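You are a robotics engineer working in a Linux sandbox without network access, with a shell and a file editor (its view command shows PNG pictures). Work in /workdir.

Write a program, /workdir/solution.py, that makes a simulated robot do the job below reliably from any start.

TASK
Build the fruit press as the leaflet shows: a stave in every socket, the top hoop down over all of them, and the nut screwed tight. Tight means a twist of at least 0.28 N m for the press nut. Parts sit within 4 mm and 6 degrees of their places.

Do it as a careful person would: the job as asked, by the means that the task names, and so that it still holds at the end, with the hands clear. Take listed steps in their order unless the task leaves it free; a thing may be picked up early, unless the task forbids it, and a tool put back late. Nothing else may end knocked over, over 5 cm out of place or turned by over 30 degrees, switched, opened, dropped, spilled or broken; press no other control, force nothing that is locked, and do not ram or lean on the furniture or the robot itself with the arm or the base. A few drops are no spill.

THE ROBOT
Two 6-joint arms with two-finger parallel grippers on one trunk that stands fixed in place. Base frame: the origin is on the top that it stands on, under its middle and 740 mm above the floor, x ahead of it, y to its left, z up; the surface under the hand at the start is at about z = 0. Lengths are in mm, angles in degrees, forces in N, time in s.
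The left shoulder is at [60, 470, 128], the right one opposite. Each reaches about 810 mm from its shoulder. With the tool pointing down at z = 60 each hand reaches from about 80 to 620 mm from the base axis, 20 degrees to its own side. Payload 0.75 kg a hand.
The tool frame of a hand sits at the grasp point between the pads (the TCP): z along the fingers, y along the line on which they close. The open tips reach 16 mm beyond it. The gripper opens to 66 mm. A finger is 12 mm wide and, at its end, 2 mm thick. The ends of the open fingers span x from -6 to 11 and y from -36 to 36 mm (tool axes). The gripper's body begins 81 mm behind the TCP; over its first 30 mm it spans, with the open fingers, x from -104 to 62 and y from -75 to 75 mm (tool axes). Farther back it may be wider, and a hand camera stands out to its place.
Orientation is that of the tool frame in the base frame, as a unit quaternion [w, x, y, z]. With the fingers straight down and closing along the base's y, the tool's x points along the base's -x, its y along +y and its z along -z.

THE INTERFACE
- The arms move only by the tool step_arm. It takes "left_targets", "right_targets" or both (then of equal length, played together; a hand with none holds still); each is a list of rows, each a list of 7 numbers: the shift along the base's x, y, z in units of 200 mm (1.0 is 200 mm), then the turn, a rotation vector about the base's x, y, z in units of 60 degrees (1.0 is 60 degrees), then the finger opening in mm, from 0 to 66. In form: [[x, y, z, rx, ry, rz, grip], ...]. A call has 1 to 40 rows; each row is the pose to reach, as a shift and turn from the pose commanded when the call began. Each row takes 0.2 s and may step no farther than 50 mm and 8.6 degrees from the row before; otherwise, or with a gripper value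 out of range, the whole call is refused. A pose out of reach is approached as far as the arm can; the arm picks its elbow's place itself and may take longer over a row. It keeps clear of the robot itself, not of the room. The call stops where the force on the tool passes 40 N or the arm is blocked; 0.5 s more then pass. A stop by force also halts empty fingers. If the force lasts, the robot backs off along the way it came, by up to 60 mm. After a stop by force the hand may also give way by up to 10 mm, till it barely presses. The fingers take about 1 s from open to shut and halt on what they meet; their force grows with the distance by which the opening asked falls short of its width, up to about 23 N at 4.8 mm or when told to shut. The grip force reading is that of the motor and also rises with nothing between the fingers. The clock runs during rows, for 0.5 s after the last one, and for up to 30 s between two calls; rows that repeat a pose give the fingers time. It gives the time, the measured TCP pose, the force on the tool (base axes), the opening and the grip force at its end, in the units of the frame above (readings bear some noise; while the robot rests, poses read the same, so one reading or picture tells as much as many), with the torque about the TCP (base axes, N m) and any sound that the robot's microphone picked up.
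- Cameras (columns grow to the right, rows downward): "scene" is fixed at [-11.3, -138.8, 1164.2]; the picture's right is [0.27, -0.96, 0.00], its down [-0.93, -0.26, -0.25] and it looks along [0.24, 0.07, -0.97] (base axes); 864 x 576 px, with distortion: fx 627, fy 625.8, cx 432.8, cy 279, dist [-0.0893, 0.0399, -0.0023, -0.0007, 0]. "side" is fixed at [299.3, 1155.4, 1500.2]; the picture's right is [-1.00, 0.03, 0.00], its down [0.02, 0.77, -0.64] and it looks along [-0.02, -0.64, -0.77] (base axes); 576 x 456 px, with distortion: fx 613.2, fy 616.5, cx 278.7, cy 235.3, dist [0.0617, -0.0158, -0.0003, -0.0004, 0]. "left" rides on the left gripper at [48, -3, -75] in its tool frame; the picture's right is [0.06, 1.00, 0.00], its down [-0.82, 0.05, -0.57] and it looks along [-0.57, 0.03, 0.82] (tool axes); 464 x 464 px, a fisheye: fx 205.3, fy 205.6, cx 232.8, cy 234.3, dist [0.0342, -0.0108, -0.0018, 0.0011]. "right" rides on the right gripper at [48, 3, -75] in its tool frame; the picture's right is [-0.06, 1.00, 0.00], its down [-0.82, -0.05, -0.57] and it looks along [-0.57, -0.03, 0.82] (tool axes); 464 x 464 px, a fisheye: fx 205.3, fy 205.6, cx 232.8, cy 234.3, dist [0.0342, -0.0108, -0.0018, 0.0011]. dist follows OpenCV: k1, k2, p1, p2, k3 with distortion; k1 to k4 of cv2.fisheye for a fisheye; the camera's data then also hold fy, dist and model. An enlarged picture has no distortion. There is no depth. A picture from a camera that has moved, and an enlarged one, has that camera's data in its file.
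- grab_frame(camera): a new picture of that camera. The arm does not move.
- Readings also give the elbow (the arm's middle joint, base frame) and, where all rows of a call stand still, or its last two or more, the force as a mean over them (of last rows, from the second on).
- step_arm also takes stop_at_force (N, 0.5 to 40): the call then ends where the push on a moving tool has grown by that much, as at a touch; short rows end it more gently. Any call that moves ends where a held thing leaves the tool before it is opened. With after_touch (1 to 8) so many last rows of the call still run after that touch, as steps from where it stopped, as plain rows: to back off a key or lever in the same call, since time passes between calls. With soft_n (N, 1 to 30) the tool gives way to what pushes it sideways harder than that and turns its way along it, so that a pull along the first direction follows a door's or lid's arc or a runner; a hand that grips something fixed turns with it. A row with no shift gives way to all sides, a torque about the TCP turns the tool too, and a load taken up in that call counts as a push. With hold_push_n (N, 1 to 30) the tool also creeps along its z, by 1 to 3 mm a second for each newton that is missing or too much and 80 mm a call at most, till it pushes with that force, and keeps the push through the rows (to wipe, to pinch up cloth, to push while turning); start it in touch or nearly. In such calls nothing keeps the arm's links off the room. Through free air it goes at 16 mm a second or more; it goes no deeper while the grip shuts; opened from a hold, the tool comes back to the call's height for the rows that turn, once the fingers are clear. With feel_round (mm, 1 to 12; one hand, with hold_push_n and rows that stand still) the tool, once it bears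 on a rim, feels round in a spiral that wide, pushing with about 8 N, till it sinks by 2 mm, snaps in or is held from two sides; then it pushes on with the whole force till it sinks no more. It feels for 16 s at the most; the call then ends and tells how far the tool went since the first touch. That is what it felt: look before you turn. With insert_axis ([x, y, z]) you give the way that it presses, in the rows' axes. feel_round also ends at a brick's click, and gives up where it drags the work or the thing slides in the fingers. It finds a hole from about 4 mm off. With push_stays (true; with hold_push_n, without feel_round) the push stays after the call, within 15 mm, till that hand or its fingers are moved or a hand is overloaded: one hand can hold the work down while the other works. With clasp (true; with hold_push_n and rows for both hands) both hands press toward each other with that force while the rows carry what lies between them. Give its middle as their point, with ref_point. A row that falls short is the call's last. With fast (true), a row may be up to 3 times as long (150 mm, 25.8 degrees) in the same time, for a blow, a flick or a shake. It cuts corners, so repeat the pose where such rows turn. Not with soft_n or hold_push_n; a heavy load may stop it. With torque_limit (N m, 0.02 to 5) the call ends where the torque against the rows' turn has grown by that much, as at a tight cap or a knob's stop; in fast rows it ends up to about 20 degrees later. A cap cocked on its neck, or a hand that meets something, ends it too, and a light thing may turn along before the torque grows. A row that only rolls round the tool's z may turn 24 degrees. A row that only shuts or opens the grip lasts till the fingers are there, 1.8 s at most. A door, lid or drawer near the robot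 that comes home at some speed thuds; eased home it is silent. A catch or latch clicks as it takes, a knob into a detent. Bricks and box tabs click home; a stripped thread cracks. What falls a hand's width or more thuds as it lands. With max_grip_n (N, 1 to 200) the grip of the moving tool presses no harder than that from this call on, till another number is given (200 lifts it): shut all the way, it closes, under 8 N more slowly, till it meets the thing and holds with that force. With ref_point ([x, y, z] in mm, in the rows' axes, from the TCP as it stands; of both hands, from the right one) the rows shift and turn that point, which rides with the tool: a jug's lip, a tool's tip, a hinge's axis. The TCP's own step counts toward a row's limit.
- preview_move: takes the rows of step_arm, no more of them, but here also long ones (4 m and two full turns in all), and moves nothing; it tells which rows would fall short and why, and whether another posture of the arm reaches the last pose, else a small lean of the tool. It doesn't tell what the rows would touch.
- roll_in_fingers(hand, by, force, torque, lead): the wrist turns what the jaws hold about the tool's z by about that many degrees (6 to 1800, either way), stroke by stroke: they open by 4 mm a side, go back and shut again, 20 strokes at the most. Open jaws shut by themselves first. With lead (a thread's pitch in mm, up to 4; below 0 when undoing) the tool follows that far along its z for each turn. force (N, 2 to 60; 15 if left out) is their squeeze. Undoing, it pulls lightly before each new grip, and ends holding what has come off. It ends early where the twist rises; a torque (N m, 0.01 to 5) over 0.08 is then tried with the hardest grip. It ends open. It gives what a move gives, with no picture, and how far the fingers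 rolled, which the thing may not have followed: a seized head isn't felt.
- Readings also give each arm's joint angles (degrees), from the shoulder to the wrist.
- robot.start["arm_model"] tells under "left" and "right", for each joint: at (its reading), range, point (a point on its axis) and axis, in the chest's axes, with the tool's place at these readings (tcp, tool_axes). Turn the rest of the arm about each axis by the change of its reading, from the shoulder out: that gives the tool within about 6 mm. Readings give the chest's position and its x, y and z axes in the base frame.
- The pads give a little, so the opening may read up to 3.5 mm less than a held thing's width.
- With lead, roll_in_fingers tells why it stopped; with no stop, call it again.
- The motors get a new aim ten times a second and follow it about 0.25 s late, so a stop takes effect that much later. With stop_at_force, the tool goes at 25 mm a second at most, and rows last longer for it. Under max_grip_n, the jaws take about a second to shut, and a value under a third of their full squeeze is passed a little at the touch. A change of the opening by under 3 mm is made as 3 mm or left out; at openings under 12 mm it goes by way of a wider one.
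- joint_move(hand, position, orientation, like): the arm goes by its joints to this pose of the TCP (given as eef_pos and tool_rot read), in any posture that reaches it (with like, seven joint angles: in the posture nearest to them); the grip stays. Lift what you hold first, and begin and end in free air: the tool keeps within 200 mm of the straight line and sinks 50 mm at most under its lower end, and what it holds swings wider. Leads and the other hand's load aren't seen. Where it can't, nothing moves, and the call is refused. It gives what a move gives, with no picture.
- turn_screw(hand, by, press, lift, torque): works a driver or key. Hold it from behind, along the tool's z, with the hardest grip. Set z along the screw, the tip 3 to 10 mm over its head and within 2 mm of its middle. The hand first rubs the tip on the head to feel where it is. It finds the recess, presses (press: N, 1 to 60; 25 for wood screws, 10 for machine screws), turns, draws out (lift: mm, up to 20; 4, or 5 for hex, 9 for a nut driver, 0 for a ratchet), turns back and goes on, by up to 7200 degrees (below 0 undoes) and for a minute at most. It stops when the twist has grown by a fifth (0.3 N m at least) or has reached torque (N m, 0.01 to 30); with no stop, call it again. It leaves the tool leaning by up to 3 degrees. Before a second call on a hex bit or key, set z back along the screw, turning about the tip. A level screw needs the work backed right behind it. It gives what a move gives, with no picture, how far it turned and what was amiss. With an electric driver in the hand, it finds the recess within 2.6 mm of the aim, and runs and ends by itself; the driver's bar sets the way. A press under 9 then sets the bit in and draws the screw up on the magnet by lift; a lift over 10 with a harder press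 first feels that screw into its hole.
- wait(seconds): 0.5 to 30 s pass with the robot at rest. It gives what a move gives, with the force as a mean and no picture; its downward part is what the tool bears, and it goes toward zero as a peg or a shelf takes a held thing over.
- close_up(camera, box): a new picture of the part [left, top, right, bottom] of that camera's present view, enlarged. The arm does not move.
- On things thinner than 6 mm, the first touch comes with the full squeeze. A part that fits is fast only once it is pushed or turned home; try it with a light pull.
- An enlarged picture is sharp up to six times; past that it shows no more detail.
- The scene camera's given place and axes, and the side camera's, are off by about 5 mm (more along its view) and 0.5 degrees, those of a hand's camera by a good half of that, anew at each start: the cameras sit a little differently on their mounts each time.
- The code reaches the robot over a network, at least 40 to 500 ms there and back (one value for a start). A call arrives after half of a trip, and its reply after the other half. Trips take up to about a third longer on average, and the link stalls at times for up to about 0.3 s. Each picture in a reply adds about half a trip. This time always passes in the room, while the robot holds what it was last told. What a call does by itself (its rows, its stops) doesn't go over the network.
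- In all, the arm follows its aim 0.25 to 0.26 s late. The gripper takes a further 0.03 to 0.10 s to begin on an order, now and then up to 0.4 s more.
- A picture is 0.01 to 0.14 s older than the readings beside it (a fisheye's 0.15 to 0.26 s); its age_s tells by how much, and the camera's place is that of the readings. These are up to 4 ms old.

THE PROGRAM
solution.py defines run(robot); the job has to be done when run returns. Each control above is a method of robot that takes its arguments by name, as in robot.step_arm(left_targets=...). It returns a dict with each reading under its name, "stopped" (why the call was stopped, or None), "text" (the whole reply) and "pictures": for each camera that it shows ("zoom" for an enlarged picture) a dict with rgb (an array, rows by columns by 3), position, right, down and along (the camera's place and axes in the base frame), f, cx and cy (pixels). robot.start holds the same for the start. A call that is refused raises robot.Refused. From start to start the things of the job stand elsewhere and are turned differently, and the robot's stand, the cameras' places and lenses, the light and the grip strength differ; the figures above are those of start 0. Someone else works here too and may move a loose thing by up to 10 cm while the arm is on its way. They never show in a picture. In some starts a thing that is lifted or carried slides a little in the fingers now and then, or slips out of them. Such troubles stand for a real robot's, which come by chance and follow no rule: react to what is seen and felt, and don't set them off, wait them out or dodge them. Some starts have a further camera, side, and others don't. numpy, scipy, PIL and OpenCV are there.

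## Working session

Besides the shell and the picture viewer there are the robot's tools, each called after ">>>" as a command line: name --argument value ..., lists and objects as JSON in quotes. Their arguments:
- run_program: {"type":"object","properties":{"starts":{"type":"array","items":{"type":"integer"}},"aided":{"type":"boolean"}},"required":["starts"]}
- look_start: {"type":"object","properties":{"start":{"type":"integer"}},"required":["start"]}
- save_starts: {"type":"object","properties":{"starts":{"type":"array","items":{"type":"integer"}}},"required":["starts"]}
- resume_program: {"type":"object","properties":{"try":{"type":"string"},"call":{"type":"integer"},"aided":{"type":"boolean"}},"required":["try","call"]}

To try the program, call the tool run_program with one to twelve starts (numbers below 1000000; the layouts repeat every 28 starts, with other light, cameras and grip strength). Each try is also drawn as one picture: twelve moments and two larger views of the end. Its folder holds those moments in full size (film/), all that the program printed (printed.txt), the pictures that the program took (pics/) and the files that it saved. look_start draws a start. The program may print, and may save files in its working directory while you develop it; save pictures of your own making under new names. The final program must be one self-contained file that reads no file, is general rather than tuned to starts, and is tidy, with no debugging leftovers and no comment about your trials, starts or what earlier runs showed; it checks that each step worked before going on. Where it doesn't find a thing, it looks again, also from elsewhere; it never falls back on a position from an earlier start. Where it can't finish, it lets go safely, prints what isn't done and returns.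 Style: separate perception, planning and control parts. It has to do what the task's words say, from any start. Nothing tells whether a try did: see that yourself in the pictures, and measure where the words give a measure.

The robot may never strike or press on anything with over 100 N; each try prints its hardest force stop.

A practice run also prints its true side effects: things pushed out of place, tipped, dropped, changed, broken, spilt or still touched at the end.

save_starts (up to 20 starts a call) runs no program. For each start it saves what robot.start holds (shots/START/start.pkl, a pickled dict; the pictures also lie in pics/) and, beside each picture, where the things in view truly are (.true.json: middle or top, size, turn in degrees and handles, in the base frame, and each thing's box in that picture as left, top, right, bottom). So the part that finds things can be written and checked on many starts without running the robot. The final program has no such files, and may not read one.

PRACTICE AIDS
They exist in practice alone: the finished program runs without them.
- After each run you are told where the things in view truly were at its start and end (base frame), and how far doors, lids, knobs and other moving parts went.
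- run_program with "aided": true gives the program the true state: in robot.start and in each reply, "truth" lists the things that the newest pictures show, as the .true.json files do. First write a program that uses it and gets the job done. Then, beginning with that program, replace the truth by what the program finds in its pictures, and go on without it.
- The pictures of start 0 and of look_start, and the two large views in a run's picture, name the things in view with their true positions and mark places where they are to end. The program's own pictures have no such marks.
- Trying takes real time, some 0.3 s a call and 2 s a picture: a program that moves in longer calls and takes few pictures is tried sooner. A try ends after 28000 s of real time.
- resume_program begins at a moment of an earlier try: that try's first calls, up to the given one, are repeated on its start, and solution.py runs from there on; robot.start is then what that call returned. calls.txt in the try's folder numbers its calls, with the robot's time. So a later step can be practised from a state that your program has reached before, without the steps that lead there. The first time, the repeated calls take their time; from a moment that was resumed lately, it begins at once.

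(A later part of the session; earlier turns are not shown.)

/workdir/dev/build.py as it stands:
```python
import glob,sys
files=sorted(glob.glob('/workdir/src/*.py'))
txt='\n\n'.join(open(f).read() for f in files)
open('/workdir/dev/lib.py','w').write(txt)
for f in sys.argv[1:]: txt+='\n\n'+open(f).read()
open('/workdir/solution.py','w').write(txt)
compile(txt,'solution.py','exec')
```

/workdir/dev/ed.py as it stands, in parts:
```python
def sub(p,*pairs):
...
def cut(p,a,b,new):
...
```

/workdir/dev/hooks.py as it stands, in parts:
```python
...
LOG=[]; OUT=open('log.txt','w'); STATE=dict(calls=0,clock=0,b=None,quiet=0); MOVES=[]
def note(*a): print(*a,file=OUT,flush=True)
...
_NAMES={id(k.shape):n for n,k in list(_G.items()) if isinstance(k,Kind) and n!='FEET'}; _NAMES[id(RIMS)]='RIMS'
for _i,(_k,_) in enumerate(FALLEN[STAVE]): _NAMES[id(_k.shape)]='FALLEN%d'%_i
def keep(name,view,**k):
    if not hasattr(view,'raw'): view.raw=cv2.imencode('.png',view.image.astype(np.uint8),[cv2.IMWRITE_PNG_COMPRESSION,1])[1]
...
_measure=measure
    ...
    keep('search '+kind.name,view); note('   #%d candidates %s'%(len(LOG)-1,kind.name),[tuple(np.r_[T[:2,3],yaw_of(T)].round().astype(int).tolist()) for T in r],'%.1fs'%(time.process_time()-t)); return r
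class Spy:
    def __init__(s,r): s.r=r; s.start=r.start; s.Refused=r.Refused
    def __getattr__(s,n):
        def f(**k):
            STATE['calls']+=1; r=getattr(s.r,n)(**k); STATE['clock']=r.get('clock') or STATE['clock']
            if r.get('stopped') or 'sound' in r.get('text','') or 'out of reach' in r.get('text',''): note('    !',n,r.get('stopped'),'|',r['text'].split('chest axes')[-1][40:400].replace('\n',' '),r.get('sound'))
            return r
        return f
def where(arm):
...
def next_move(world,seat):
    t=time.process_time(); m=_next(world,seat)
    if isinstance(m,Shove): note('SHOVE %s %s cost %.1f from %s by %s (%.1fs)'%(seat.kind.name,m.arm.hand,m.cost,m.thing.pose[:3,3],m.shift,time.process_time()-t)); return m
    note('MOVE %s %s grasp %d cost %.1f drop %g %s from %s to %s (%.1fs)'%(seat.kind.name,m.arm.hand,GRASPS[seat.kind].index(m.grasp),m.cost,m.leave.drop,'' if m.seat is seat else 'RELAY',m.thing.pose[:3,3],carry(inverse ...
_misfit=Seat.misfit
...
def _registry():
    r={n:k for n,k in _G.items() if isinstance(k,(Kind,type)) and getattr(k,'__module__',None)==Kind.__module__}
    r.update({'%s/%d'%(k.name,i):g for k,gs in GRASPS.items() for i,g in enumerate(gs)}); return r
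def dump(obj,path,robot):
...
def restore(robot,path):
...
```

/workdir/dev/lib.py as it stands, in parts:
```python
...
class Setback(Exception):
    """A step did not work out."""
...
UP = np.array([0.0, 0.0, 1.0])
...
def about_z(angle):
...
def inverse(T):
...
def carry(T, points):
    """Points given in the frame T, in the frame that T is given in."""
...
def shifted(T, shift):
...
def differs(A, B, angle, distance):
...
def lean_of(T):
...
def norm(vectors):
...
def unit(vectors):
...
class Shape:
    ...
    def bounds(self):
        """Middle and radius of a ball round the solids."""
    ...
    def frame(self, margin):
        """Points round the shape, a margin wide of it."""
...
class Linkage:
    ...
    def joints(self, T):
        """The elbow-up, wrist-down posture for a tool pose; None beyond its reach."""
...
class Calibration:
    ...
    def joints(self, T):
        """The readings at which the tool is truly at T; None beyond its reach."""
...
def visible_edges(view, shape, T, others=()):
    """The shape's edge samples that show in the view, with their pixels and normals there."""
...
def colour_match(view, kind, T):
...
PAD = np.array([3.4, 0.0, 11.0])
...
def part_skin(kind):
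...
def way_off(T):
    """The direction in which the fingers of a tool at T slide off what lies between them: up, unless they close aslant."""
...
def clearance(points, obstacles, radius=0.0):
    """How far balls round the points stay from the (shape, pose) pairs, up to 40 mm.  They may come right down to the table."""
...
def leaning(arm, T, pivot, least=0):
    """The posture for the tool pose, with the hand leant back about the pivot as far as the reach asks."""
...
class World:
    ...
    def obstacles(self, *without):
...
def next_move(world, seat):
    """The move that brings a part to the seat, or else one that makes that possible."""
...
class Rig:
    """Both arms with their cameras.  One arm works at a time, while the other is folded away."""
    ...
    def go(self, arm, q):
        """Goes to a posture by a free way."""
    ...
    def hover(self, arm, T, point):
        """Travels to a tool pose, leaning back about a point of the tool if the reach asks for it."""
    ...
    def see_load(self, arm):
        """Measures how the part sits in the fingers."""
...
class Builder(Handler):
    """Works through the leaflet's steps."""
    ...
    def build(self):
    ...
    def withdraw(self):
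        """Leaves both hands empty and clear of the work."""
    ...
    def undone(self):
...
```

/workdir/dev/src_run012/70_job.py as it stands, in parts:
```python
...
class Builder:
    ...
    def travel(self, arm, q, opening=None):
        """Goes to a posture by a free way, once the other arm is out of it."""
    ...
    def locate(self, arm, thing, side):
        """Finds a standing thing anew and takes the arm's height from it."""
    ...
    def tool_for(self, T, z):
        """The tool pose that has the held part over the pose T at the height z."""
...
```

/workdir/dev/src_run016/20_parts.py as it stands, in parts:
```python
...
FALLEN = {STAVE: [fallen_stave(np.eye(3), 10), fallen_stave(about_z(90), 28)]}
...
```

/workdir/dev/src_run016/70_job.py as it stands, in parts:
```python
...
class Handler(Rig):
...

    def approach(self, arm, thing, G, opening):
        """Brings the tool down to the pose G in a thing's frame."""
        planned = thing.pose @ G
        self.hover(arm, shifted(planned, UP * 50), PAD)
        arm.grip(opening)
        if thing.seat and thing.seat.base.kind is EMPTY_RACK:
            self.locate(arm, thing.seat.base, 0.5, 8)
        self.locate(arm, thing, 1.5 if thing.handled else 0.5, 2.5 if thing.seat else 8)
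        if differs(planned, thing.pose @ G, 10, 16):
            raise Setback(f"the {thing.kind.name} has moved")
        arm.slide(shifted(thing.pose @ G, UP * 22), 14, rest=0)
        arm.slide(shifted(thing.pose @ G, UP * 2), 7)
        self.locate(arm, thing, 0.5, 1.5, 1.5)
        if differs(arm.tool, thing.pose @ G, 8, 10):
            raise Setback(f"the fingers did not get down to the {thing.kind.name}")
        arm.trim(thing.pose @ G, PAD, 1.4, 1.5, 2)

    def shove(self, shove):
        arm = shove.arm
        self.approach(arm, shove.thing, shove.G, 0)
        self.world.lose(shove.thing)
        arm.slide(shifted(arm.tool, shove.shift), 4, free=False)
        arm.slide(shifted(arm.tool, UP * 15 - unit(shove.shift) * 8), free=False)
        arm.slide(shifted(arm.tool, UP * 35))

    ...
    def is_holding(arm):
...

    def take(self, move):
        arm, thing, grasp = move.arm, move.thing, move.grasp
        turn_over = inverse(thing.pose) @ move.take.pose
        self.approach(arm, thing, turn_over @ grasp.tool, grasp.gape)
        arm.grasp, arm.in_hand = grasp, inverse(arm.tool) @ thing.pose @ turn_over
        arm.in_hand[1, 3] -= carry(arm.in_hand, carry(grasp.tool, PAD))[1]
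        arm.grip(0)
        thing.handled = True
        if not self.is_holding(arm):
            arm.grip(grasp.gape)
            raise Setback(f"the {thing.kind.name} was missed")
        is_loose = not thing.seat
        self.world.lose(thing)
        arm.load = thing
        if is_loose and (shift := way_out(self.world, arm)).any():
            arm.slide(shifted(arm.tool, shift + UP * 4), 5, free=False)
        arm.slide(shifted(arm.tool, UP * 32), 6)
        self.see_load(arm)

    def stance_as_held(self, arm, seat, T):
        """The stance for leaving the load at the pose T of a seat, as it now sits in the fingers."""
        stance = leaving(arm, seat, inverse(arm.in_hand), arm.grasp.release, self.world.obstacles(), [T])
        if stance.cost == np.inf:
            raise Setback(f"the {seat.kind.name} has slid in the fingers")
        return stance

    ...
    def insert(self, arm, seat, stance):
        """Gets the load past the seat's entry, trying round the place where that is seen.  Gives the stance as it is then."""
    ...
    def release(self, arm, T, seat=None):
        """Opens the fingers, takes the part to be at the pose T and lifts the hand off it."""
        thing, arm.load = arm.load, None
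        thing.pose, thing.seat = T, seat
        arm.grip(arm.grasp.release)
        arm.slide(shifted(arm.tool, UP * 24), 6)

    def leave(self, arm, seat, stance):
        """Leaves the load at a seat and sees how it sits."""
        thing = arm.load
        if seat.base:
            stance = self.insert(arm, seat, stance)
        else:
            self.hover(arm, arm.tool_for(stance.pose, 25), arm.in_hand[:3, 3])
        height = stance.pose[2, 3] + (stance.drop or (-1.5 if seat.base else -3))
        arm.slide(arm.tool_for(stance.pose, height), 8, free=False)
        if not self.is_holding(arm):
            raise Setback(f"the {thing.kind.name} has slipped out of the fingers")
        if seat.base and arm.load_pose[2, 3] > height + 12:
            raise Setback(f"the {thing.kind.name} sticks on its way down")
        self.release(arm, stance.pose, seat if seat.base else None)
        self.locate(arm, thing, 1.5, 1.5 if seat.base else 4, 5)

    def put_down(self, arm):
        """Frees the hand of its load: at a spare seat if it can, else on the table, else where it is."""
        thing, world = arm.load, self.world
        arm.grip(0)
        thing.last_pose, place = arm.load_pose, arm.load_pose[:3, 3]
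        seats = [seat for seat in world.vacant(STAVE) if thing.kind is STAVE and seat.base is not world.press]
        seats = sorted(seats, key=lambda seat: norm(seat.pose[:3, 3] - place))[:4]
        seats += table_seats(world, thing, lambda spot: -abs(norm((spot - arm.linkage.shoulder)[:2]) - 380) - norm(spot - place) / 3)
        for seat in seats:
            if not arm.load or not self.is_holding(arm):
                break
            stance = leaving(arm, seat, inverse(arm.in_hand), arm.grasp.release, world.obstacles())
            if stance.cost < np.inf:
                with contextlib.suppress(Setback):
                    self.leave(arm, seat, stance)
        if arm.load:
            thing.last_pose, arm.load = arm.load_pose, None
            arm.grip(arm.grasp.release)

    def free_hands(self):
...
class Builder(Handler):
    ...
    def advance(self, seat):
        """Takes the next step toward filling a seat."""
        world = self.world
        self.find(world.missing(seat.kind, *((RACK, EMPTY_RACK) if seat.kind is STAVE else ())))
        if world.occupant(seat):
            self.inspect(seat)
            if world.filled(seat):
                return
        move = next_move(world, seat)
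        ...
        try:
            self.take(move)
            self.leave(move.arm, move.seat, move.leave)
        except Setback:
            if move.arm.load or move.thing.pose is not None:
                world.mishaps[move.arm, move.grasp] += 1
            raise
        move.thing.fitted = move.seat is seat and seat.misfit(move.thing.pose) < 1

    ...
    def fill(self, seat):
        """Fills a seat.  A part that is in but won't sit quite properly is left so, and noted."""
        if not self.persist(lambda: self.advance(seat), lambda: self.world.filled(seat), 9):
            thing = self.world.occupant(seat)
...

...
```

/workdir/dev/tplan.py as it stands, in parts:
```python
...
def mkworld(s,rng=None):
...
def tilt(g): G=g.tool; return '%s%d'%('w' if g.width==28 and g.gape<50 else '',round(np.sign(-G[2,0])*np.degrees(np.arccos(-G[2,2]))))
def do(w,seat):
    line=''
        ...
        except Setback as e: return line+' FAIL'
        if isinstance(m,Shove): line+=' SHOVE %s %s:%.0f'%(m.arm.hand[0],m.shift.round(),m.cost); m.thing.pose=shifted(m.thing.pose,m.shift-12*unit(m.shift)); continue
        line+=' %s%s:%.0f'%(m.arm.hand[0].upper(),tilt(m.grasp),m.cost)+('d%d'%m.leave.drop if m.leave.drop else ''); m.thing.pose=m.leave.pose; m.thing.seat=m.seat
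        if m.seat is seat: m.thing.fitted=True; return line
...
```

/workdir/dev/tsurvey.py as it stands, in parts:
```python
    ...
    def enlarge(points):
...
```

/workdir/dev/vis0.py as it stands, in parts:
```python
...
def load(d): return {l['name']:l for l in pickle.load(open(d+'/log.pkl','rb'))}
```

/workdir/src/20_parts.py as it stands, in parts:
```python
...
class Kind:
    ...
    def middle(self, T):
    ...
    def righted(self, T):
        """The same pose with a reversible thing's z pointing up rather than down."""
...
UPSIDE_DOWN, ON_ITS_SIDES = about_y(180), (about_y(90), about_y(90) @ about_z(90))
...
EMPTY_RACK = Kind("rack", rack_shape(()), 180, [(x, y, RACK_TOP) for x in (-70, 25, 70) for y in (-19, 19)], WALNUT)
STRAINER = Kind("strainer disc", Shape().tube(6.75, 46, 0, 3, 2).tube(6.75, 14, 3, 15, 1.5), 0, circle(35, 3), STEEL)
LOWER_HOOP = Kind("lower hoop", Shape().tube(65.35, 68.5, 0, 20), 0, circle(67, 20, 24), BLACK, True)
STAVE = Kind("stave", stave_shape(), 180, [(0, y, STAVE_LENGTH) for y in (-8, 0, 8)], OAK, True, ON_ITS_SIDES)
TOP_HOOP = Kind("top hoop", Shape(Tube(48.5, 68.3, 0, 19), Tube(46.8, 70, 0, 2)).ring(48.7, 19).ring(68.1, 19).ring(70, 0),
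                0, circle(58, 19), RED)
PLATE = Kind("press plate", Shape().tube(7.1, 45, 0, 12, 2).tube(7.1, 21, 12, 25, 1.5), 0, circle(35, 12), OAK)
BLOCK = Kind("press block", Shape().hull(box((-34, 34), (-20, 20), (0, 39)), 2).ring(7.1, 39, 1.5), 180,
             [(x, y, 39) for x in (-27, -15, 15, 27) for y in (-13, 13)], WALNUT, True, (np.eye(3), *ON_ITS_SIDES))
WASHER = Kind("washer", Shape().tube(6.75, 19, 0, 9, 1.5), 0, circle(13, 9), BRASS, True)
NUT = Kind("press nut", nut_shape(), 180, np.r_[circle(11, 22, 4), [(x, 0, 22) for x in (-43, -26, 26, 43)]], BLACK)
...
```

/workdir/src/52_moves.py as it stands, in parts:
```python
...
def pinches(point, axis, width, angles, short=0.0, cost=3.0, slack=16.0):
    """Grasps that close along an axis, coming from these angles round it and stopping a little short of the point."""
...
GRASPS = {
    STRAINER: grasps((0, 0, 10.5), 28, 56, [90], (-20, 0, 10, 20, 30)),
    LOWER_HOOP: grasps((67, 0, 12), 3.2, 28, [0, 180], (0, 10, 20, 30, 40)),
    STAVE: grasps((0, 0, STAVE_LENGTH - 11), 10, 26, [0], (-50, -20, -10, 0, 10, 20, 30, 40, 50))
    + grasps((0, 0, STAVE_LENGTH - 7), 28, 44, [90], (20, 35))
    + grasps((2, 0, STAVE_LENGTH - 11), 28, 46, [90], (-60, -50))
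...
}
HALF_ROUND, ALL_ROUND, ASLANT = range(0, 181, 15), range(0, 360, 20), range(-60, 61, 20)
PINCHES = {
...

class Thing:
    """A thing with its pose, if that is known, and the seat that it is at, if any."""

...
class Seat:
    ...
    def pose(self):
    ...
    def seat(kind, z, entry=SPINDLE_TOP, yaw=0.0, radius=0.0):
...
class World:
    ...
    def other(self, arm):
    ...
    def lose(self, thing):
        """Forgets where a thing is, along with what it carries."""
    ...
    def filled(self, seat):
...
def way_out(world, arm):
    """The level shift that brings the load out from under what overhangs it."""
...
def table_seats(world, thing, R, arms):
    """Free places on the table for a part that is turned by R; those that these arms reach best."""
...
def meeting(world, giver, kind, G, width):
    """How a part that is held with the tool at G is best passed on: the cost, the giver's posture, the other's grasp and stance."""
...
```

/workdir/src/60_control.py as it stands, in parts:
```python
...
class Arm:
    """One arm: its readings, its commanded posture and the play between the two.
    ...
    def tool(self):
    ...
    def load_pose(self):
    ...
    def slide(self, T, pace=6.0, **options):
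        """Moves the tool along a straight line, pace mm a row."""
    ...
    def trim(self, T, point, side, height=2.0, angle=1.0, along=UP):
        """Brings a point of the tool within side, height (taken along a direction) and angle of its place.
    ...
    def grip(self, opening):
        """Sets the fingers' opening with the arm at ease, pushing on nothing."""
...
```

```bash
cd /workdir; cat > /tmp/ed2.py <<'EOF'
import sys; sys.path.insert(0,'/workdir/dev')
from ed import *
cut('src/52_moves.py','HALF_ROUND, ALL_ROUND','class Thing:','''QUARTER_ROUND, HALF_ROUND, ASLANT = range(0, 91, 15), range(0, 181, 15), range(-60, 61, 20)
PINCHES = {
    STRAINER: pinches((0, 0, 10), "y", 28, (0, 15, 30, 45), 1) + pinches((38, 0, 1.5), "z", 3, ASLANT)
    + pinches((25, 0, 0), "x", 42, (170, 180, 190), 1, cost=5, slack=9),
    LOWER_HOOP: pinches((67, 0, 12), "x", 3.2, range(-45, 46, 15), slack=22) + pinches((67, 0, 10), "z", 20, ASLANT, -2),
    STAVE: [grasp for z, cost in ((55, 3), (78, 3.5), (101, 4)) for axis, width in (("x", 10), ("y", 28))
            for grasp in pinches((0, 0, z), axis, width, QUARTER_ROUND, 1.5, cost)],
    TOP_HOOP: pinches((58.4, 0, 9.5), "x", 20, (-35, -18, 0, 18, 35, 145, 162, 180, 198, 215), slack=24)
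    + pinches((60, 0, 9.5), "z", 19, ASLANT),
    PLATE: pinches((0, 0, 19), "y", 42, (0, 15, 30, 45), 1, slack=24) + pinches((36, 0, 6), "z", 12, ASLANT)
    + pinches((24.5, 0, 0), "x", 40, (170, 180, 190), 0.5, cost=5, slack=9),
    BLOCK: pinches((0, 0, 19.5), "y", 40, QUARTER_ROUND, 8, slack=22) + pinches((0, 0, 19.5), "z", 39, QUARTER_ROUND, 10, slack=22),
    WASHER: pinches((0, 0, 4.5), "y", 38, QUARTER_ROUND, 1.5) + pinches((12, 0, 4.5), "z", 9, [0]),
    NUT: pinches((0, 0, 11), "y", 32, HALF_ROUND, 5, slack=24) + pinches((0, 0, 11), "z", 22, (60, 90, 120), 8),
}


''')
cut('src/70_job.py','    def approach(','    def shove(','''    def close_in(self, arm, thing, G):
        """Brings the tool from 50 mm off to the pose G in a thing's frame, measuring the thing on the way."""
        planned = thing.pose @ G
        self.locate(arm, thing, 3 if thing.is_astray else 1.5 if thing.handled else 0.5, 2.5 if thing.seat else 8)
        if differs(planned, thing.pose @ G, 12, 18):
            raise Setback(f"the {thing.kind.name} has moved")
        arm.slide(shifted(thing.pose @ G, way_off(planned) * 22), 14, rest=0)
        arm.slide(shifted(thing.pose @ G, way_off(planned) * 2), 7)
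        self.locate(arm, thing, 1 if thing.is_astray else 0.5, 1.5, 1.5)
        if differs(arm.tool, thing.pose @ G, 8, 10):
            raise Setback(f"the fingers did not get to the {thing.kind.name}")
        arm.trim(thing.pose @ G, PAD, 1.4, 1.5, 2)

    def approach(self, arm, thing, G, opening):
        """Brings the tool down to the pose G in a thing's frame."""
        self.hover(arm, shifted(thing.pose @ G, way_off(thing.pose @ G) * 50), PAD)
        arm.grip(opening)
        if thing.seat and thing.seat.base.kind is EMPTY_RACK:
            planned = thing.pose
            self.locate(arm, thing.seat.base, 0.5, 8)
            if differs(planned, thing.pose, 10, 16):
                raise Setback("the rack has moved")
        self.close_in(arm, thing, G)

''')
cut('src/70_job.py','    def take(','    def stance_as_held(','''    def grab(self, arm, thing, grasp, turn_over):
        """Shuts the fingers on a part, and takes it for the arm's load."""
        arm.grasp, arm.in_hand = grasp, inverse(arm.tool) @ thing.pose @ turn_over
        arm.in_hand[1, 3] -= carry(arm.in_hand, carry(grasp.tool, PAD))[1]
        arm.grip(0)
        thing.handled = True
        if not self.is_holding(arm):
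            arm.grip(grasp.gape)
            raise Setback(f"the {thing.kind.name} was missed")
        self.world.lose(thing)
        arm.load = thing

    def take(self, move):
        arm, thing, is_loose = move.arm, move.thing, not move.thing.seat
        turn_over = inverse(thing.pose) @ move.take.pose
        self.approach(arm, thing, turn_over @ move.grasp.tool, move.grasp.gape)
        self.grab(arm, thing, move.grasp, turn_over)
        if is_loose and (shift := way_out(self.world, arm)).any():
            arm.slide(shifted(arm.tool, shift + UP * 4), 5, free=False)
        arm.slide(shifted(arm.tool, UP * 32), 6)
        self.see_load(arm)

    def pass_on(self, giver):
        """Passes the load to the other hand, which takes it from its top."""
        thing, taker = giver.load, self.world.other(giver)
        cost, q, grasp, stance = meeting(self.world, giver, thing.kind, inverse(giver.in_hand), giver.width)
        if cost == np.inf:
            raise Setback(f"the hands cannot meet at the {thing.kind.name}")
        turn_over = inverse(giver.calibration.tool(q) @ giver.in_hand) @ stance.pose
        taker.grip(grasp.gape)
        self.travel(giver, q)
        self.see_load(giver)
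        T = giver.load_pose @ turn_over @ grasp.tool
        self.go(taker, leaning(taker, shifted(T, way_off(T) * 50), T[:3, 3])[0])
        try:
            thing.pose = giver.load_pose
            self.close_in(taker, thing, turn_over @ grasp.tool)
            self.grab(taker, thing, grasp, turn_over)
            giver.load = None
            giver.grip(giver.grasp.release)
            giver.slide(shifted(giver.tool, -20 * giver.tool[:3, 2]), 5, free=False)
        finally:
            thing.pose = None
            for arm in (giver, taker):
                arm.slide(shifted(arm.tool, -40 * arm.tool[:3, 2]), 8, free=False)
        self.see_load(taker)

''')
sub('src/70_job.py',
('''        arm.slide(shifted(arm.tool, UP * 24), 6)
''','''        arm.slide(shifted(arm.tool, way_off(arm.tool) * 24), 6)
'''),
('arm.tool_for(stance.pose, 25), arm','arm.tool_for(stance.pose, stance.pose[2, 3] + 25), arm'),
('''        """Frees the hand of its load: at a spare seat if it can, else on the table, else where it is."""''',
 '''        """Frees the hand of its load: in a rack if it can, else on the table, else where it is."""'''),
('''        seats += table_seats(world, thing, lambda spot: -abs(norm((spot - arm.linkage.shoulder)[:2]) - 380) - norm(spot - place) / 3)
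''','''        for R in (*thing.kind.rests, arm.load_pose[:3, :3]):
            seats += table_seats(world, thing, R, [arm])[::2]
'''),
('''            self.take(move)
            self.leave(move.arm, move.seat, move.leave)
''','''            self.take(move)
            if isinstance(move, Swap):
                self.pass_on(move.arm)
                return self.free_hands()
            self.leave(move.arm, move.seat, move.leave)
'''),
('lambda: self.world.filled(seat), 9)','lambda: self.world.filled(seat), 14)'),
)
sub('dev/hooks.py',
("for _i,(_k,_) in enumerate(FALLEN[STAVE]): _NAMES[id(_k.shape)]='FALLEN%d'%_i\n",""),
("class Spy:",'''_suspects=suspects
def suspects(view,enlarge,kind,centre,known,starts):
    STATE['quiet']+=1; t=time.process_time(); shots=[]
    def enl(p): shots.append(enlarge(p)); return shots[-1]
    try: r=_suspects(view,enl,kind,centre,known,starts)
    finally: STATE['quiet']-=1
    keep('rummage '+kind.name,shots[0],px=np.concatenate([np.zeros((0,2))]+[visible_edges(shots[0],kind.shape,p[0])[1] for p in r]),centre_=centre,starts=starts,known=[(_NAMES[id(s)],T) for s,T in known if id(s) in _NAMES],table=view.table)
    note('   #%d suspects %s at %s'%(len(LOG)-1,kind.name,centre),[(kind.middle(p[0]).round().astype(int).tolist(),round(lean_of(p[0])),len(p)) for p in r],'%.1fs'%(time.process_time()-t))
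    for v in shots[1:]: keep('closer',v)
    return r
_second=Rig.second_look
def second_look(self,kind,poses,eye):
    fits=[]; global measure; m=measure
    def mm(view,shape,start,spread,others=(),pivot=None): f=_measure(view,shape,start,spread,others,pivot); fits.append((f,view,others,start)); return f
    measure=mm
    try: T=_second(self,kind,poses,eye)
    finally: measure=m
    f,v,o,s=max(fits,key=lambda e:e[0].support*min(1,e[0].count/80)); keep('second '+kind.name,v,pose=f.pose,start=s,poses=poses,eye=eye,support=f.support,px=visible_edges(v,kind.shape,f.pose,o)[1],others=[(_NAMES[id(s)],T) for s,T in o if id(s) in _NAMES],table=v.table)
    note('   #%d SECOND %s %s sup %.2f n%d col %.2f at %s lean %.0f'%(len(LOG)-1,kind.name,T is not None,f.support,f.count,colour_match(v,kind,f.pose),kind.middle(f.pose),lean_of(f.pose))); return T
Rig.second_look=second_look
class Spy:'''),
("""    note('MOVE %s %s grasp %d cost""","""    if isinstance(m,Swap): note('SWAP %s %s pinch %d cost %.1f (%.1fs)'%(seat.kind.name,m.arm.hand,PINCHES[seat.kind].index(m.grasp),m.cost,time.process_time()-t)); return m
    note('MOVE %s %s grasp %d cost"""),
("GRASPS[seat.kind].index(m.grasp),m.cost,m.leave.drop","(GRASPS[seat.kind]+[None]*(100-len(GRASPS[seat.kind]))+PINCHES[seat.kind]).index(m.grasp),m.cost,m.leave.drop"),
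("for k,gs in GRASPS.items() for i,g in enumerate(gs)}); return r","for k,gs in GRASPS.items() for i,g in enumerate(gs+PINCHES[k])}); return r"),
)
sub('dev/tplan.py',("        line+=' %s%s:%.0f'","        if isinstance(m,Swap): return line+' SWAP'\n        line+=' %s%s:%.0f'"))
EOF
python3 /tmp/ed2.py && python3 dev/build.py dev/hooks.py && cd dev && (OMP_NUM_THREADS=1 timeout 500 python3 tplan.py 0 2 6 9 22 5 & OMP_NUM_THREADS=1 timeout 500 python3 tsurvey.py 0 6 9; wait)
```

```text
 0 press [313.  33.] -0 leaflet [ 531. -284.] -2 press nut [383. 367.] 3 washer [ 75. 197.] 0 15s
 0 |di R20:6d60 |ho L30:5d5 |st Lw20:3, R40:6, L10:2, L10:2, L10:2 |st L10:3, L0:2, L0:2, L10:2, L10:2 |ho R10:2 |pl L10:5d60 |bl L10:4d24 |bl R30:7 |wa L10:2d6 |nu L10:2 24s
 6 press [310.  83.] 0 leaflet [ 488. -269.] -1 press nut [279. 539.] 122 washer [498. 318.] 0 13s
 2 |di R10:5d66 |ho L30:5d5 |st R30:4, R30:4d5, L20:4, L10:2, L10:2 |st L30:5, L20:3, L0:2, L10:2, L10:2 |ho R0:2 |pl R10:5d60 |bl R10:4d24 |bl R20:5 |wa R20:3d6 |nu L20:5 22s
 9 MISS:press leaflet [ 541. -356.] 6 MISS:lower hoop MISS:press block press nut [123. 232.] 112 washer [203. 160.] 0 18s
 6 |di L10:4d66 |ho L30:6d5 |st L10:2, L10:3, L10:2, L0:2, L10:2 |st L0:2, L0:2, L0:2, L0:2, L10:2 |ho R20:4 |pl R30:8d72 |bl R40:9d42 |bl SHOVE r [67.  5.  0.]:4 L0:3 |wa L10:2d6 |nu L0:2 22s
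 9 |di R10:5d66 |ho L30:6d5 |st R10:2, R10:2, R10:2, R10:2, R10:2 |st R30:6, R40:7d10, Lw35:6d12, Lw35:7d12, L30:6d5 |ho R0:1 |pl R0:4d60 |bl R0:3d18 |bl R0:2 |wa R20:3d6 |nu L0:1 R10:2 22s
22 |di R30:6d12 |ho L30:5d5 |st Lw20:3, R40:6, L10:2, L10:2, L10:2 |st L10:3, L0:2, L0:2, L10:2, L10:2 |ho R10:2 |pl L10:4d60 |bl R20:9d30 |bl SHOVE l [ 18. -65.   0.]:5 R40:8 |wa L10:2d6 |nu L10:2 22s
 5 |di R0:4d66 |ho L30:5d5 |st R10:2, R10:2, R10:2, R10:2, R10:2 |st R30:4, R30:5d5, R30:4d5, R30:4, R30:4d5 |ho R0:2 |pl R0:4d60 |bl R0:3d18 |bl R0:3 |wa R20:3d6 |nu L10:2 R0:2 22s
```

```bash
cd /workdir; cat > dev/tfall.py <<'EOF'
from tplan import *
def name(k,g): return tilt(g) if g in GRASPS[k] else 'p%d'%PINCHES[k].index(g)
def do(w,seat):
    line=''
    for k in range(5):
        t=time.time()
        try: m=next_move(w,seat)
        except Setback as e: return line+' FAIL(%.0fs)'%(time.time()-t)
        if isinstance(m,Shove): line+=' SHOVE %s %s:%.0f'%(m.arm.hand[0],m.shift.round(),m.cost); m.thing.pose=shifted(m.thing.pose,m.shift-12*unit(m.shift)); continue
        if isinstance(m,Swap):
            c,q,g,st=meeting(w,m.arm,seat.kind,m.grasp.tool,m.grasp.width); o=w.other(m.arm)
            return line+' SWAP %s%s:%.0f meet %.1f %s %s %s (%.0fs)'%(m.arm.hand[0],name(seat.kind,m.grasp),m.cost,c,tilt(g),q.round(),o.calibration.joints(st.pose@g.tool).round(),time.time()-t)
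        line+=' %s%s:%.0f'%(m.arm.hand[0].upper(),name(seat.kind,m.grasp),m.cost)+('' if m.seat.base else '>T%.0f'%lean_of(m.leave.pose))+'(%.0fs)'%(time.time()-t); m.thing.pose=seat.kind.righted(m.leave.pose); m.thing.seat=m.seat if m.seat.base else None
        if m.seat is seat: return line
    return line+' LOOP'
rng=np.random.default_rng(int(sys.argv[1]))
for k,R in [(STRAINER,UPSIDE_DOWN),(PLATE,UPSIDE_DOWN),(TOP_HOOP,UPSIDE_DOWN),(NUT,UPSIDE_DOWN),(BLOCK,ON_ITS_SIDES[0]),(BLOCK,ON_ITS_SIDES[1]),(STAVE,ON_ITS_SIDES[0]),(STAVE,ON_ITS_SIDES[0]),(STAVE,ON_ITS_SIDES[1]),(STAVE,ON_ITS_SIDES[1])]:
    s=int(rng.integers(28)); w=mkworld(s); th=next(t for t in w.things if t.kind is k); th.seat=None
    for _ in range(1000):
        Q=about_z(rng.uniform(0,360))@R; p=np.r_[rng.uniform(100,520),rng.uniform(-400,400),0]; mid=Q@k.shape.bounds[0]
        T=pose(p+np.r_[-mid[:2],-(part_skin(k)@Q[2]).min()],Q)
        if clearance(carry(T,part_skin(k)),w.obstacles(th))>2: break
    th.pose=T; th.handled=True
    print(s,k.name,p[:2].round(),'lean %.0f'%lean_of(T),do(w,next(x for x in w.seats if x.kind is k)),flush=True)
EOF
cd dev; for i in 1 2; do OMP_NUM_THREADS=1 timeout 550 python3 tfall.py $i > /tmp/f$i.txt 2>&1 & done; wait; cat /tmp/f1.txt /tmp/f2.txt
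```

```text
13 strainer disc [ 326. -136.] lean 180  SWAP rp25:5 meet 7.4 30 [64. -6. 84.  2. 37. -2.] [-43.   8.  83. -85.  72. -90.] (3s)
14 press plate [ 415. -176.] lean 180  SWAP rp25:5 meet 7.4 30 [64. -6. 84.  2. 36. -2.] [-42.   7.  84. -85.  73. -89.] (3s)
13 top hoop [ 216. -271.] lean 180  SWAP rp16:3 meet 5.3 10 [71. -6. 84.  7. 26. 24.] [-43.   9.  70. -80.  65. -43.] (10s)
13 press nut [ 349. -192.] lean 180  SWAP rp23:4 meet 7.4 10 [ 73.  -8.  93. -44.  23.  15.] [-43.   4.  83. -80.  67. -65.] (4s)
9 press block [315. 202.] lean 90  Lp15:4>T90(1s) L30:5>T0(1s) R10:2(0s)
23 press block [180. 242.] lean 90  Lp22:7>T90(1s) Lp9:10>T0(1s) R10:2(0s)
10 stave [303. 316.] lean 90  Lw60:9(2s) R10:1(1s)
5 stave [ 348. -380.] lean 90  Rw50:8(0s)
13 stave [447. 308.] lean 90  Lp11:4>T90(1s) L50:10(0s)
18 stave [ 169. -100.] lean 90  R50:8(0s)
23 strainer disc [ 191. -319.] lean 180  SWAP rp23:6 meet 7.1 30 [64. -1. 71.  1. 54. -2.] [-43.   8.  83. -85.  72. -90.] (4s)
7 press plate [451. -92.] lean 180  SWAP rp22:6 meet 8.0 30 [60.  3. 73. -7. 33. 64.] [-34.  24.  59. -84.  82. -96.] (3s)
19 top hoop [422. -74.] lean 180  SWAP rp17:4 meet 6.6 10 [52. -1. 91. 61. 32. 83.] [-40.   7.  72. -73.  44. -49.] (8s)
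27 press nut [ 172. -255.] lean 180  SWAP rp23:3 meet 7.4 10 [ 73.  -8.  93. -44.  23.  15.] [-43.   4.  83. -80.  67. -65.] (4s)
22 press block [108. 266.] lean 90  L30:4(0s)
16 press block [289.  -9.] lean 90  Rp22:7>T90(1s) R40:11>T0(1s) L10:2(0s)
17 stave [482. 369.] lean 90  Lw50:7(0s)
17 stave [354. 374.] lean 90  Lw50:6(0s)
22 stave [ 186. -194.] lean 90  L-50:13(1s)
1 stave [503. 168.] lean 90  Lp12:5>T90(1s) L50:11(1s)
```

```bash
cd /workdir; grep -n 'CHECKPOINT\|SETBACK\|MOVE\|FOUND\|    !' runs/016_start6/log.txt | cut -c1-220 | head -40; sed -n 55,70p runs/016_start6/calls.txt | cut -c1-200; ls runs/015_start2 runs/013_start0; tail -30 runs/013_start0/solution.py | head -5; cat dev/e_nut.py
```

```text
7:  FOUND press [311.3  82.7   0. ] yaw 0 lean 0
10:  FOUND rack [243.4 242.    0. ] yaw -1 lean 0
13:  FOUND rack [310.2 335.    0. ] yaw 177 lean 0
16:  FOUND leaflet [ 488.9 -269.     0. ] yaw -1 lean 0
19:  FOUND top hoop [ 312.5 -254.     0. ] yaw -0 lean 0
22:  FOUND lower hoop [454.2 478.5   0. ] yaw -0 lean 0
25:  FOUND press plate [383.  -55.2   0. ] yaw 0 lean 0
28:  FOUND strainer disc [221.8 -60.1   0. ] yaw 0 lean 0
31:  FOUND press block [  9.4 -89.4   0. ] yaw 169 lean 0
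34:  FOUND press block [  68.7 -248.6    0. ] yaw 160 lean 0
37:  FOUND press nut [280.  538.2   0. ] yaw 122 lean 0
40:  FOUND washer [498.4 315.8   0. ] yaw 0 lean 0
88:CHECKPOINT call 40
89:MOVE strainer disc left grasp 2 cost 4.2 drop 66  from [221.8 -60.1   0. ] to [ 0.  0. 40.] (5.1s)
104:    ! step_arm stopped in row 15 (left hand): the held thing left the tool; the commanded pose is now the measured one | 0, 0.0, 1.0]] stopped in row 15 (left hand): the held thing left the tool; the commanded pose i
105:SETBACK the left arm was stopped: stopped in row 15 (left hand): the held thing left the tool; the commanded pose is now the measured one c55 hover/travel/go/follow/follow
116:CHECKPOINT call 67
120:  FOUND strainer disc [ 286.1 -140.     0. ] yaw -0 lean 0
121:MOVE strainer disc left grasp 4 cost 5.2 drop 12  from [ 286.1 -140.     0. ] to [ 0.  0. 40.] (4.8s)
133:SETBACK the strainer disc was missed c81 build/fill/persist/advance/take
145:  FOUND strainer disc [ 304.6 -134.6    0. ] yaw -0 lean 0
146:CHECKPOINT call 93
147:MOVE strainer disc right grasp 4 cost 5.6 drop 12  from [ 304.6 -134.6    0. ] to [ 0.  0. 40.] (5.0s)
159:SETBACK the strainer disc was missed c104 build/fill/persist/advance/take
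169:CHECKPOINT call 114
170:MOVE strainer disc left grasp 4 cost 7.1 drop 12  from [ 304.4 -131.7   15.8] to [ 0.  0. 40.] (5.3s)
182:SETBACK the strainer disc was missed c125 build/fill/persist/advance/take
192:CHECKPOINT call 135
193:MOVE strainer disc right grasp 4 cost 7.6 drop 12  from [ 298.2 -134.4   12. ] to [ 0.  0. 40.] (5.0s)
205:SETBACK the strainer disc was missed c150 build/fill/persist/advance/take
217:  FOUND strainer disc [ 315.1 -122.3    0. ] yaw -0 lean 0
218:CHECKPOINT call 162
219:MOVE strainer disc left grasp 3 cost 6.7 drop 60  from [ 315.1 -122.3    0. ] to [ 0.  0. 40.] (4.5s)
231:SETBACK the strainer disc was missed c177 build/fill/persist/advance/take
243:  FOUND strainer disc [ 304.4 -128.6    0. ] yaw -0 lean 0
244:CHECKPOINT call 189
245:MOVE strainer disc left grasp 4 cost 9.1 drop 12  from [ 304.4 -128.6    0. ] to [ 0.  0. 40.] (3.2s)
257:SETBACK the strainer disc was missed c200 build/fill/persist/advance/take
269:  FOUND strainer disc [ 291.2 -136.3    0. ] yaw -0 lean 0
270:CHECKPOINT call 212
55 127.6 s step_arm
56 128.5 s step_arm
57 130.6 s step_arm
58 136.5 s step_arm
59 137.3 s joint_move
60 137.4 s grab_frame
61 137.5 s close_up
62 138.0 s close_up
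63 138.6 s close_up
64 139.1 s close_up
65 139.7 s close_up
66 140.2 s close_up
67 140.7 s close_up
68 141.3 s grab_frame
69 141.4 s close_up
70 143.8 s close_up
runs/013_start0:
calls.txt
film
film.png
log.pkl
log.txt
moves.pkl
pics
printed.txt
solution.py

runs/015_start2:
calls.txt
film
film.png
log.pkl
log.txt
moves.pkl
pics
printed.txt
solution.py
        path=[np.r_[arm.command[:5],r] for r in np.linspace(start,end,n+1)[1:]]
        ok=arm.send(path,torque_limit=0.15)
        note('  turned',ok,arm.stopped,'roll %.1f'%arm.q[5],'tq %.2f'%tq(),'F',arm.reply['left_contact_force'],where(arm))
        if not ok:
            note(arm.reply['text'][-400:])
def experiment(robot):
    b=restore(robot,'/workdir/runs/012_start0/state_432.pkl'); STATE['b']=b
    seat=b.world.steps[-1][0]
    move=next_move(b.world,seat); b.take(move); b.leave(move)
    arm=move.arm; nut=move.thing; press=b.world.press
    nut.pose=arm.tool@b.in_hand
    arm.grip(42); b.held=None
    arm.slide(shifted(arm.tool,UP*28),6)
    AX=np.array([0,0,6.0])
    def look(first=False):
        yaws=(0,) if first else (0,12,25,45,70,-12)
        view=arm.look(carry(nut.pose,np.r_[circle(56,10),circle(56,24)]))
        best=max((measure(view,NUT.shape,nut.pose@upright(0,0,0,-y),(2,2,6,2,2,2),[(PRESS.shape,press)]) for y in yaws[:1 if first else 3]),key=lambda f:f.support)
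        T=best.pose; note('NUT',carry(inverse(press),T[:3,3]),'lean %.1f yaw %.1f sup %.2f'%(lean_of(T),yaw_of(T),best.support))
        nut.pose=flat(T,T[2,3])
    def posture(z,roll):
        c=np.r_[nut.pose[:2,3],z]
        R=about_z(heading(c-arm.linkage.shoulder))@FINGERS_DOWN
        q,lean=leaning(arm,pose(c-R@AX,R),c); q[5]=roll; return q
    def tq(): return float(arm.torque@arm.reading[:3,2])
    look(True)
    tight=False
    for stroke in range(30):
        z=nut.pose[2,3]
        q=posture(z+40,0); across=heading(arm.calibration.tool(q)[:3,1])
        wing=wrap(across-yaw_of(nut.pose)-70+40,180)-40
        start=wrap(across-yaw_of(nut.pose)-70+35,180)-35
        note('STROKE',stroke,'z %.1f start %.0f'%(z,start))
        arm.follow([posture(z+40,start)]); 
        arm.follow([posture(z+h,start) for h in (33,26,19,13)])
        note('  low',where(arm),'off',arm.tool[:2,3]-nut.pose[:2,3],'tq %.2f'%tq())
        end=110
        slow=z<170.5
        q0=arm.q.copy(); n=int((end-start)/(6 if slow else 22))+1
        path=[np.r_[arm.command[:5],r] for r in np.linspace(start,end,n+1)[1:]]
        ok=arm.send(path,torque_limit=0.15)
        note('  turned',ok,arm.stopped,'roll %.1f'%arm.q[5],'tq %.2f'%tq(),'F',arm.reply['left_contact_force'],where(arm))
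        if not ok:
            note(arm.reply['text'][-400:])
            for i in range(40):
                arm.send([np.r_[arm.command[:5],arm.command[5]+1.5]]*2)
                note('   step cmd %.1f roll %.2f tq %.2f'%(arm.command[5],arm.q[5],tq()),arm.reply['left_contact_force'],arm.torque,arm.reply.get('sound'))
                if abs(tq())>0.45: tight=True; break
        turned=arm.q[5]
        arm.send([np.r_[arm.command[:5],arm.q[5]-12]])
        across=heading(arm.tool[:3,1])
        nut.pose=upright(*nut.pose[:3,3],across-12-38)
        arm.follow([posture(z+h,arm.q[5]) for h in (19,26,33,40)])
        look()
        if tight: break
    note('TIGHT call',STATE['calls'])
    keep('scene',View(robot.close_up(camera='scene',box=[320,180,470,280])['pictures']['zoom']))
    keep('hand',arm.look())
    for t in b.world.things:
        if t.kind is BLOCK and t.pose[2,3]>100: b.see(arm,t,BLOCK.spread(1,6,2,2))
    z=nut.pose[2,3]; r=arm.q[5]
    arm.follow([posture(z+h,r) for h in (33,26,19,13)])
    for i in range(45):
        arm.send([np.r_[arm.command[:5],arm.command[5]+2.5]]*2)
        note('   over cmd %.1f roll %.2f tq %.2f'%(arm.command[5],arm.q[5],tq()),arm.reply['left_contact_force'],arm.torque,arm.reply.get('sound'))
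        if abs(tq())>2.0 or arm.stopped: break
    arm.send([np.r_[arm.command[:5],arm.q[5]-20]])
    arm.follow([posture(z+h,arm.q[5]) for h in (19,26,33,40)])
    keep('hand',arm.look())
```

```bash
cd /workdir; cat >> dev/hooks.py <<'EOF'
class Enough(Exception): pass
CFG=dict(restore=None,fills=99,p=0,seed=0,per=1,kinds=None,share=(0.1,0.95))
_fill=Builder.fill
def fill(self,seat):
    if CFG['fills']<=0: raise Enough()
    _fill(self,seat); CFG['fills']-=1
Builder.fill=fill
_follow2=Arm.follow
def follow(self,path,*a,**k):
    if self.load and len(path)>12 and CFG['p'] and getattr(self.load,'drops',0)<CFG['per'] and (not CFG['kinds'] or self.load.kind.name in CFG['kinds']):
        rng=np.random.default_rng(CFG['seed']*100000+STATE['calls'])
        if rng.random()<CFG['p']:
            n=max(2,int(len(path)*rng.uniform(*CFG['share']))); self.load.drops=getattr(self.load,'drops',0)+1
            _follow2(self,path[:n],free=False,rest=0); self.opening=min(66,self.width+8); note('INJECT drop',self.load.kind.name,where(self),self.load_pose[:3,3])
            _follow2(self,path[n:n+3] or path[-1:],free=False,rest=0); raise Setback('injected drop')
    return _follow2(self,path,*a,**k)
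Arm.follow=follow
def resumed(robot):
    b=restore(robot,'/workdir/runs/'+CFG['restore']) if CFG['restore'] else Builder(robot)
    if 'prepare' in _G: prepare(b)
    try: b.build()
    except Setback as s: print('Stopped',s)
    except Enough: pass
    b.withdraw(); print(b.undone())
experiment=resumed
EOF
cat > dev/go.sh <<'EOF'
#!/bin/bash
echo "CFG.update($1)" > /workdir/dev/e_x.py; [ -n "$2" ] && echo -e "$2" >> /workdir/dev/e_x.py
cd /workdir && python3 dev/build.py dev/hooks.py dev/e_x.py && echo built
EOF
chmod +x dev/go.sh; dev/go.sh "restore='016_start6/state_67.pkl',fills=1"
```

```text
built
```

>>> resume_program --try "016_start6" --call 67

```text
start 6: the program ran to its end; ended at 278 s after 70 calls; force stops 0; side effects: none; picture: runs/017_start6/film.png
truly, at the start (base frame, mm): strainer disc middle [221.0, -60.0, 8.0], turned -99.0 degrees; lower hoop middle [454.0, 479.0, 10.0], turned -43.0 degrees; top hoop middle [312.0, -254.0, 10.0], turned 87.0 degrees; oak stave middle [153.0, 244.0, 61.0], turned -1.0 degrees; oak stave middle [198.0, 243.0, 61.0], turned -1.0 degrees; oak stave middle [243.0, 242.0, 61.0], turned -1.0 degrees; oak stave middle [288.0, 241.0, 61.0], turned -1.0 degrees; oak stave middle [333.0, 240.0, 61.0], turned -1.0 degrees; oak stave middle [220.0, 340.0, 61.0], turned -3.0 degrees; oak stave middle [265.0, 338.0, 61.0], turned -3.0 degrees; oak stave middle [310.0, 335.0, 61.0], turned -3.0 degrees; oak stave middle [355.0, 333.0, 61.0], turned -3.0 degrees; oak stave middle [400.0, 330.0, 61.0], turned -3.0 degrees; press plate middle [382.0, -55.0, 13.0], turned 160.0 degrees; press block middle [10.0, -89.0, 20.0], turned 169.0 degrees; press block middle [69.0, -247.0, 20.0],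 turned 160.0 degrees
truly, at the end (base frame, mm): strainer disc middle [310.0, 80.0, 48.0], turned -172.0 degrees; lower hoop middle [454.0, 479.0, 10.0], turned -43.0 degrees; top hoop middle [312.0, -254.0, 10.0], turned 87.0 degrees; oak stave middle [153.0, 244.0, 61.0], turned -1.0 degrees; oak stave middle [198.0, 243.0, 61.0], turned -1.0 degrees; oak stave middle [243.0, 242.0, 61.0], turned -1.0 degrees; oak stave middle [288.0, 241.0, 61.0], turned -1.0 degrees; oak stave middle [333.0, 240.0, 61.0], turned -1.0 degrees; oak stave middle [220.0, 340.0, 61.0], turned -3.0 degrees; oak stave middle [265.0, 338.0, 61.0], turned -3.0 degrees; oak stave middle [310.0, 335.0, 61.0], turned -3.0 degrees; oak stave middle [355.0, 333.0, 61.0], turned -3.0 degrees; oak stave middle [400.0, 330.0, 61.0], turned -3.0 degrees; press plate middle [382.0, -55.0, 13.0], turned 160.0 degrees; press block middle [10.0, -89.0, 20.0], turned 169.0 degrees; press block middle [69.0, -247.0, 20.0], turned 160.0 degrees
['a lower hoop is not fitted', 'a stave is not fitted', 'a stave is not fitted', 'a stave is not fitted', 'a stave is not fitted', 'a stave is not fitted', 'a stave is not fitted', 'a stave is not fitted', 'a stave is not fitted', 'a stave is not fitted', 'a stave is not fitted', 'a top hoop is not fitted', 'a press plate is not fitted', 'a press block is not fitted', 'a press block is not fitted', 'a washer is not fitted', 'a press nut is not fitted', 'the press nut is not tight']
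```

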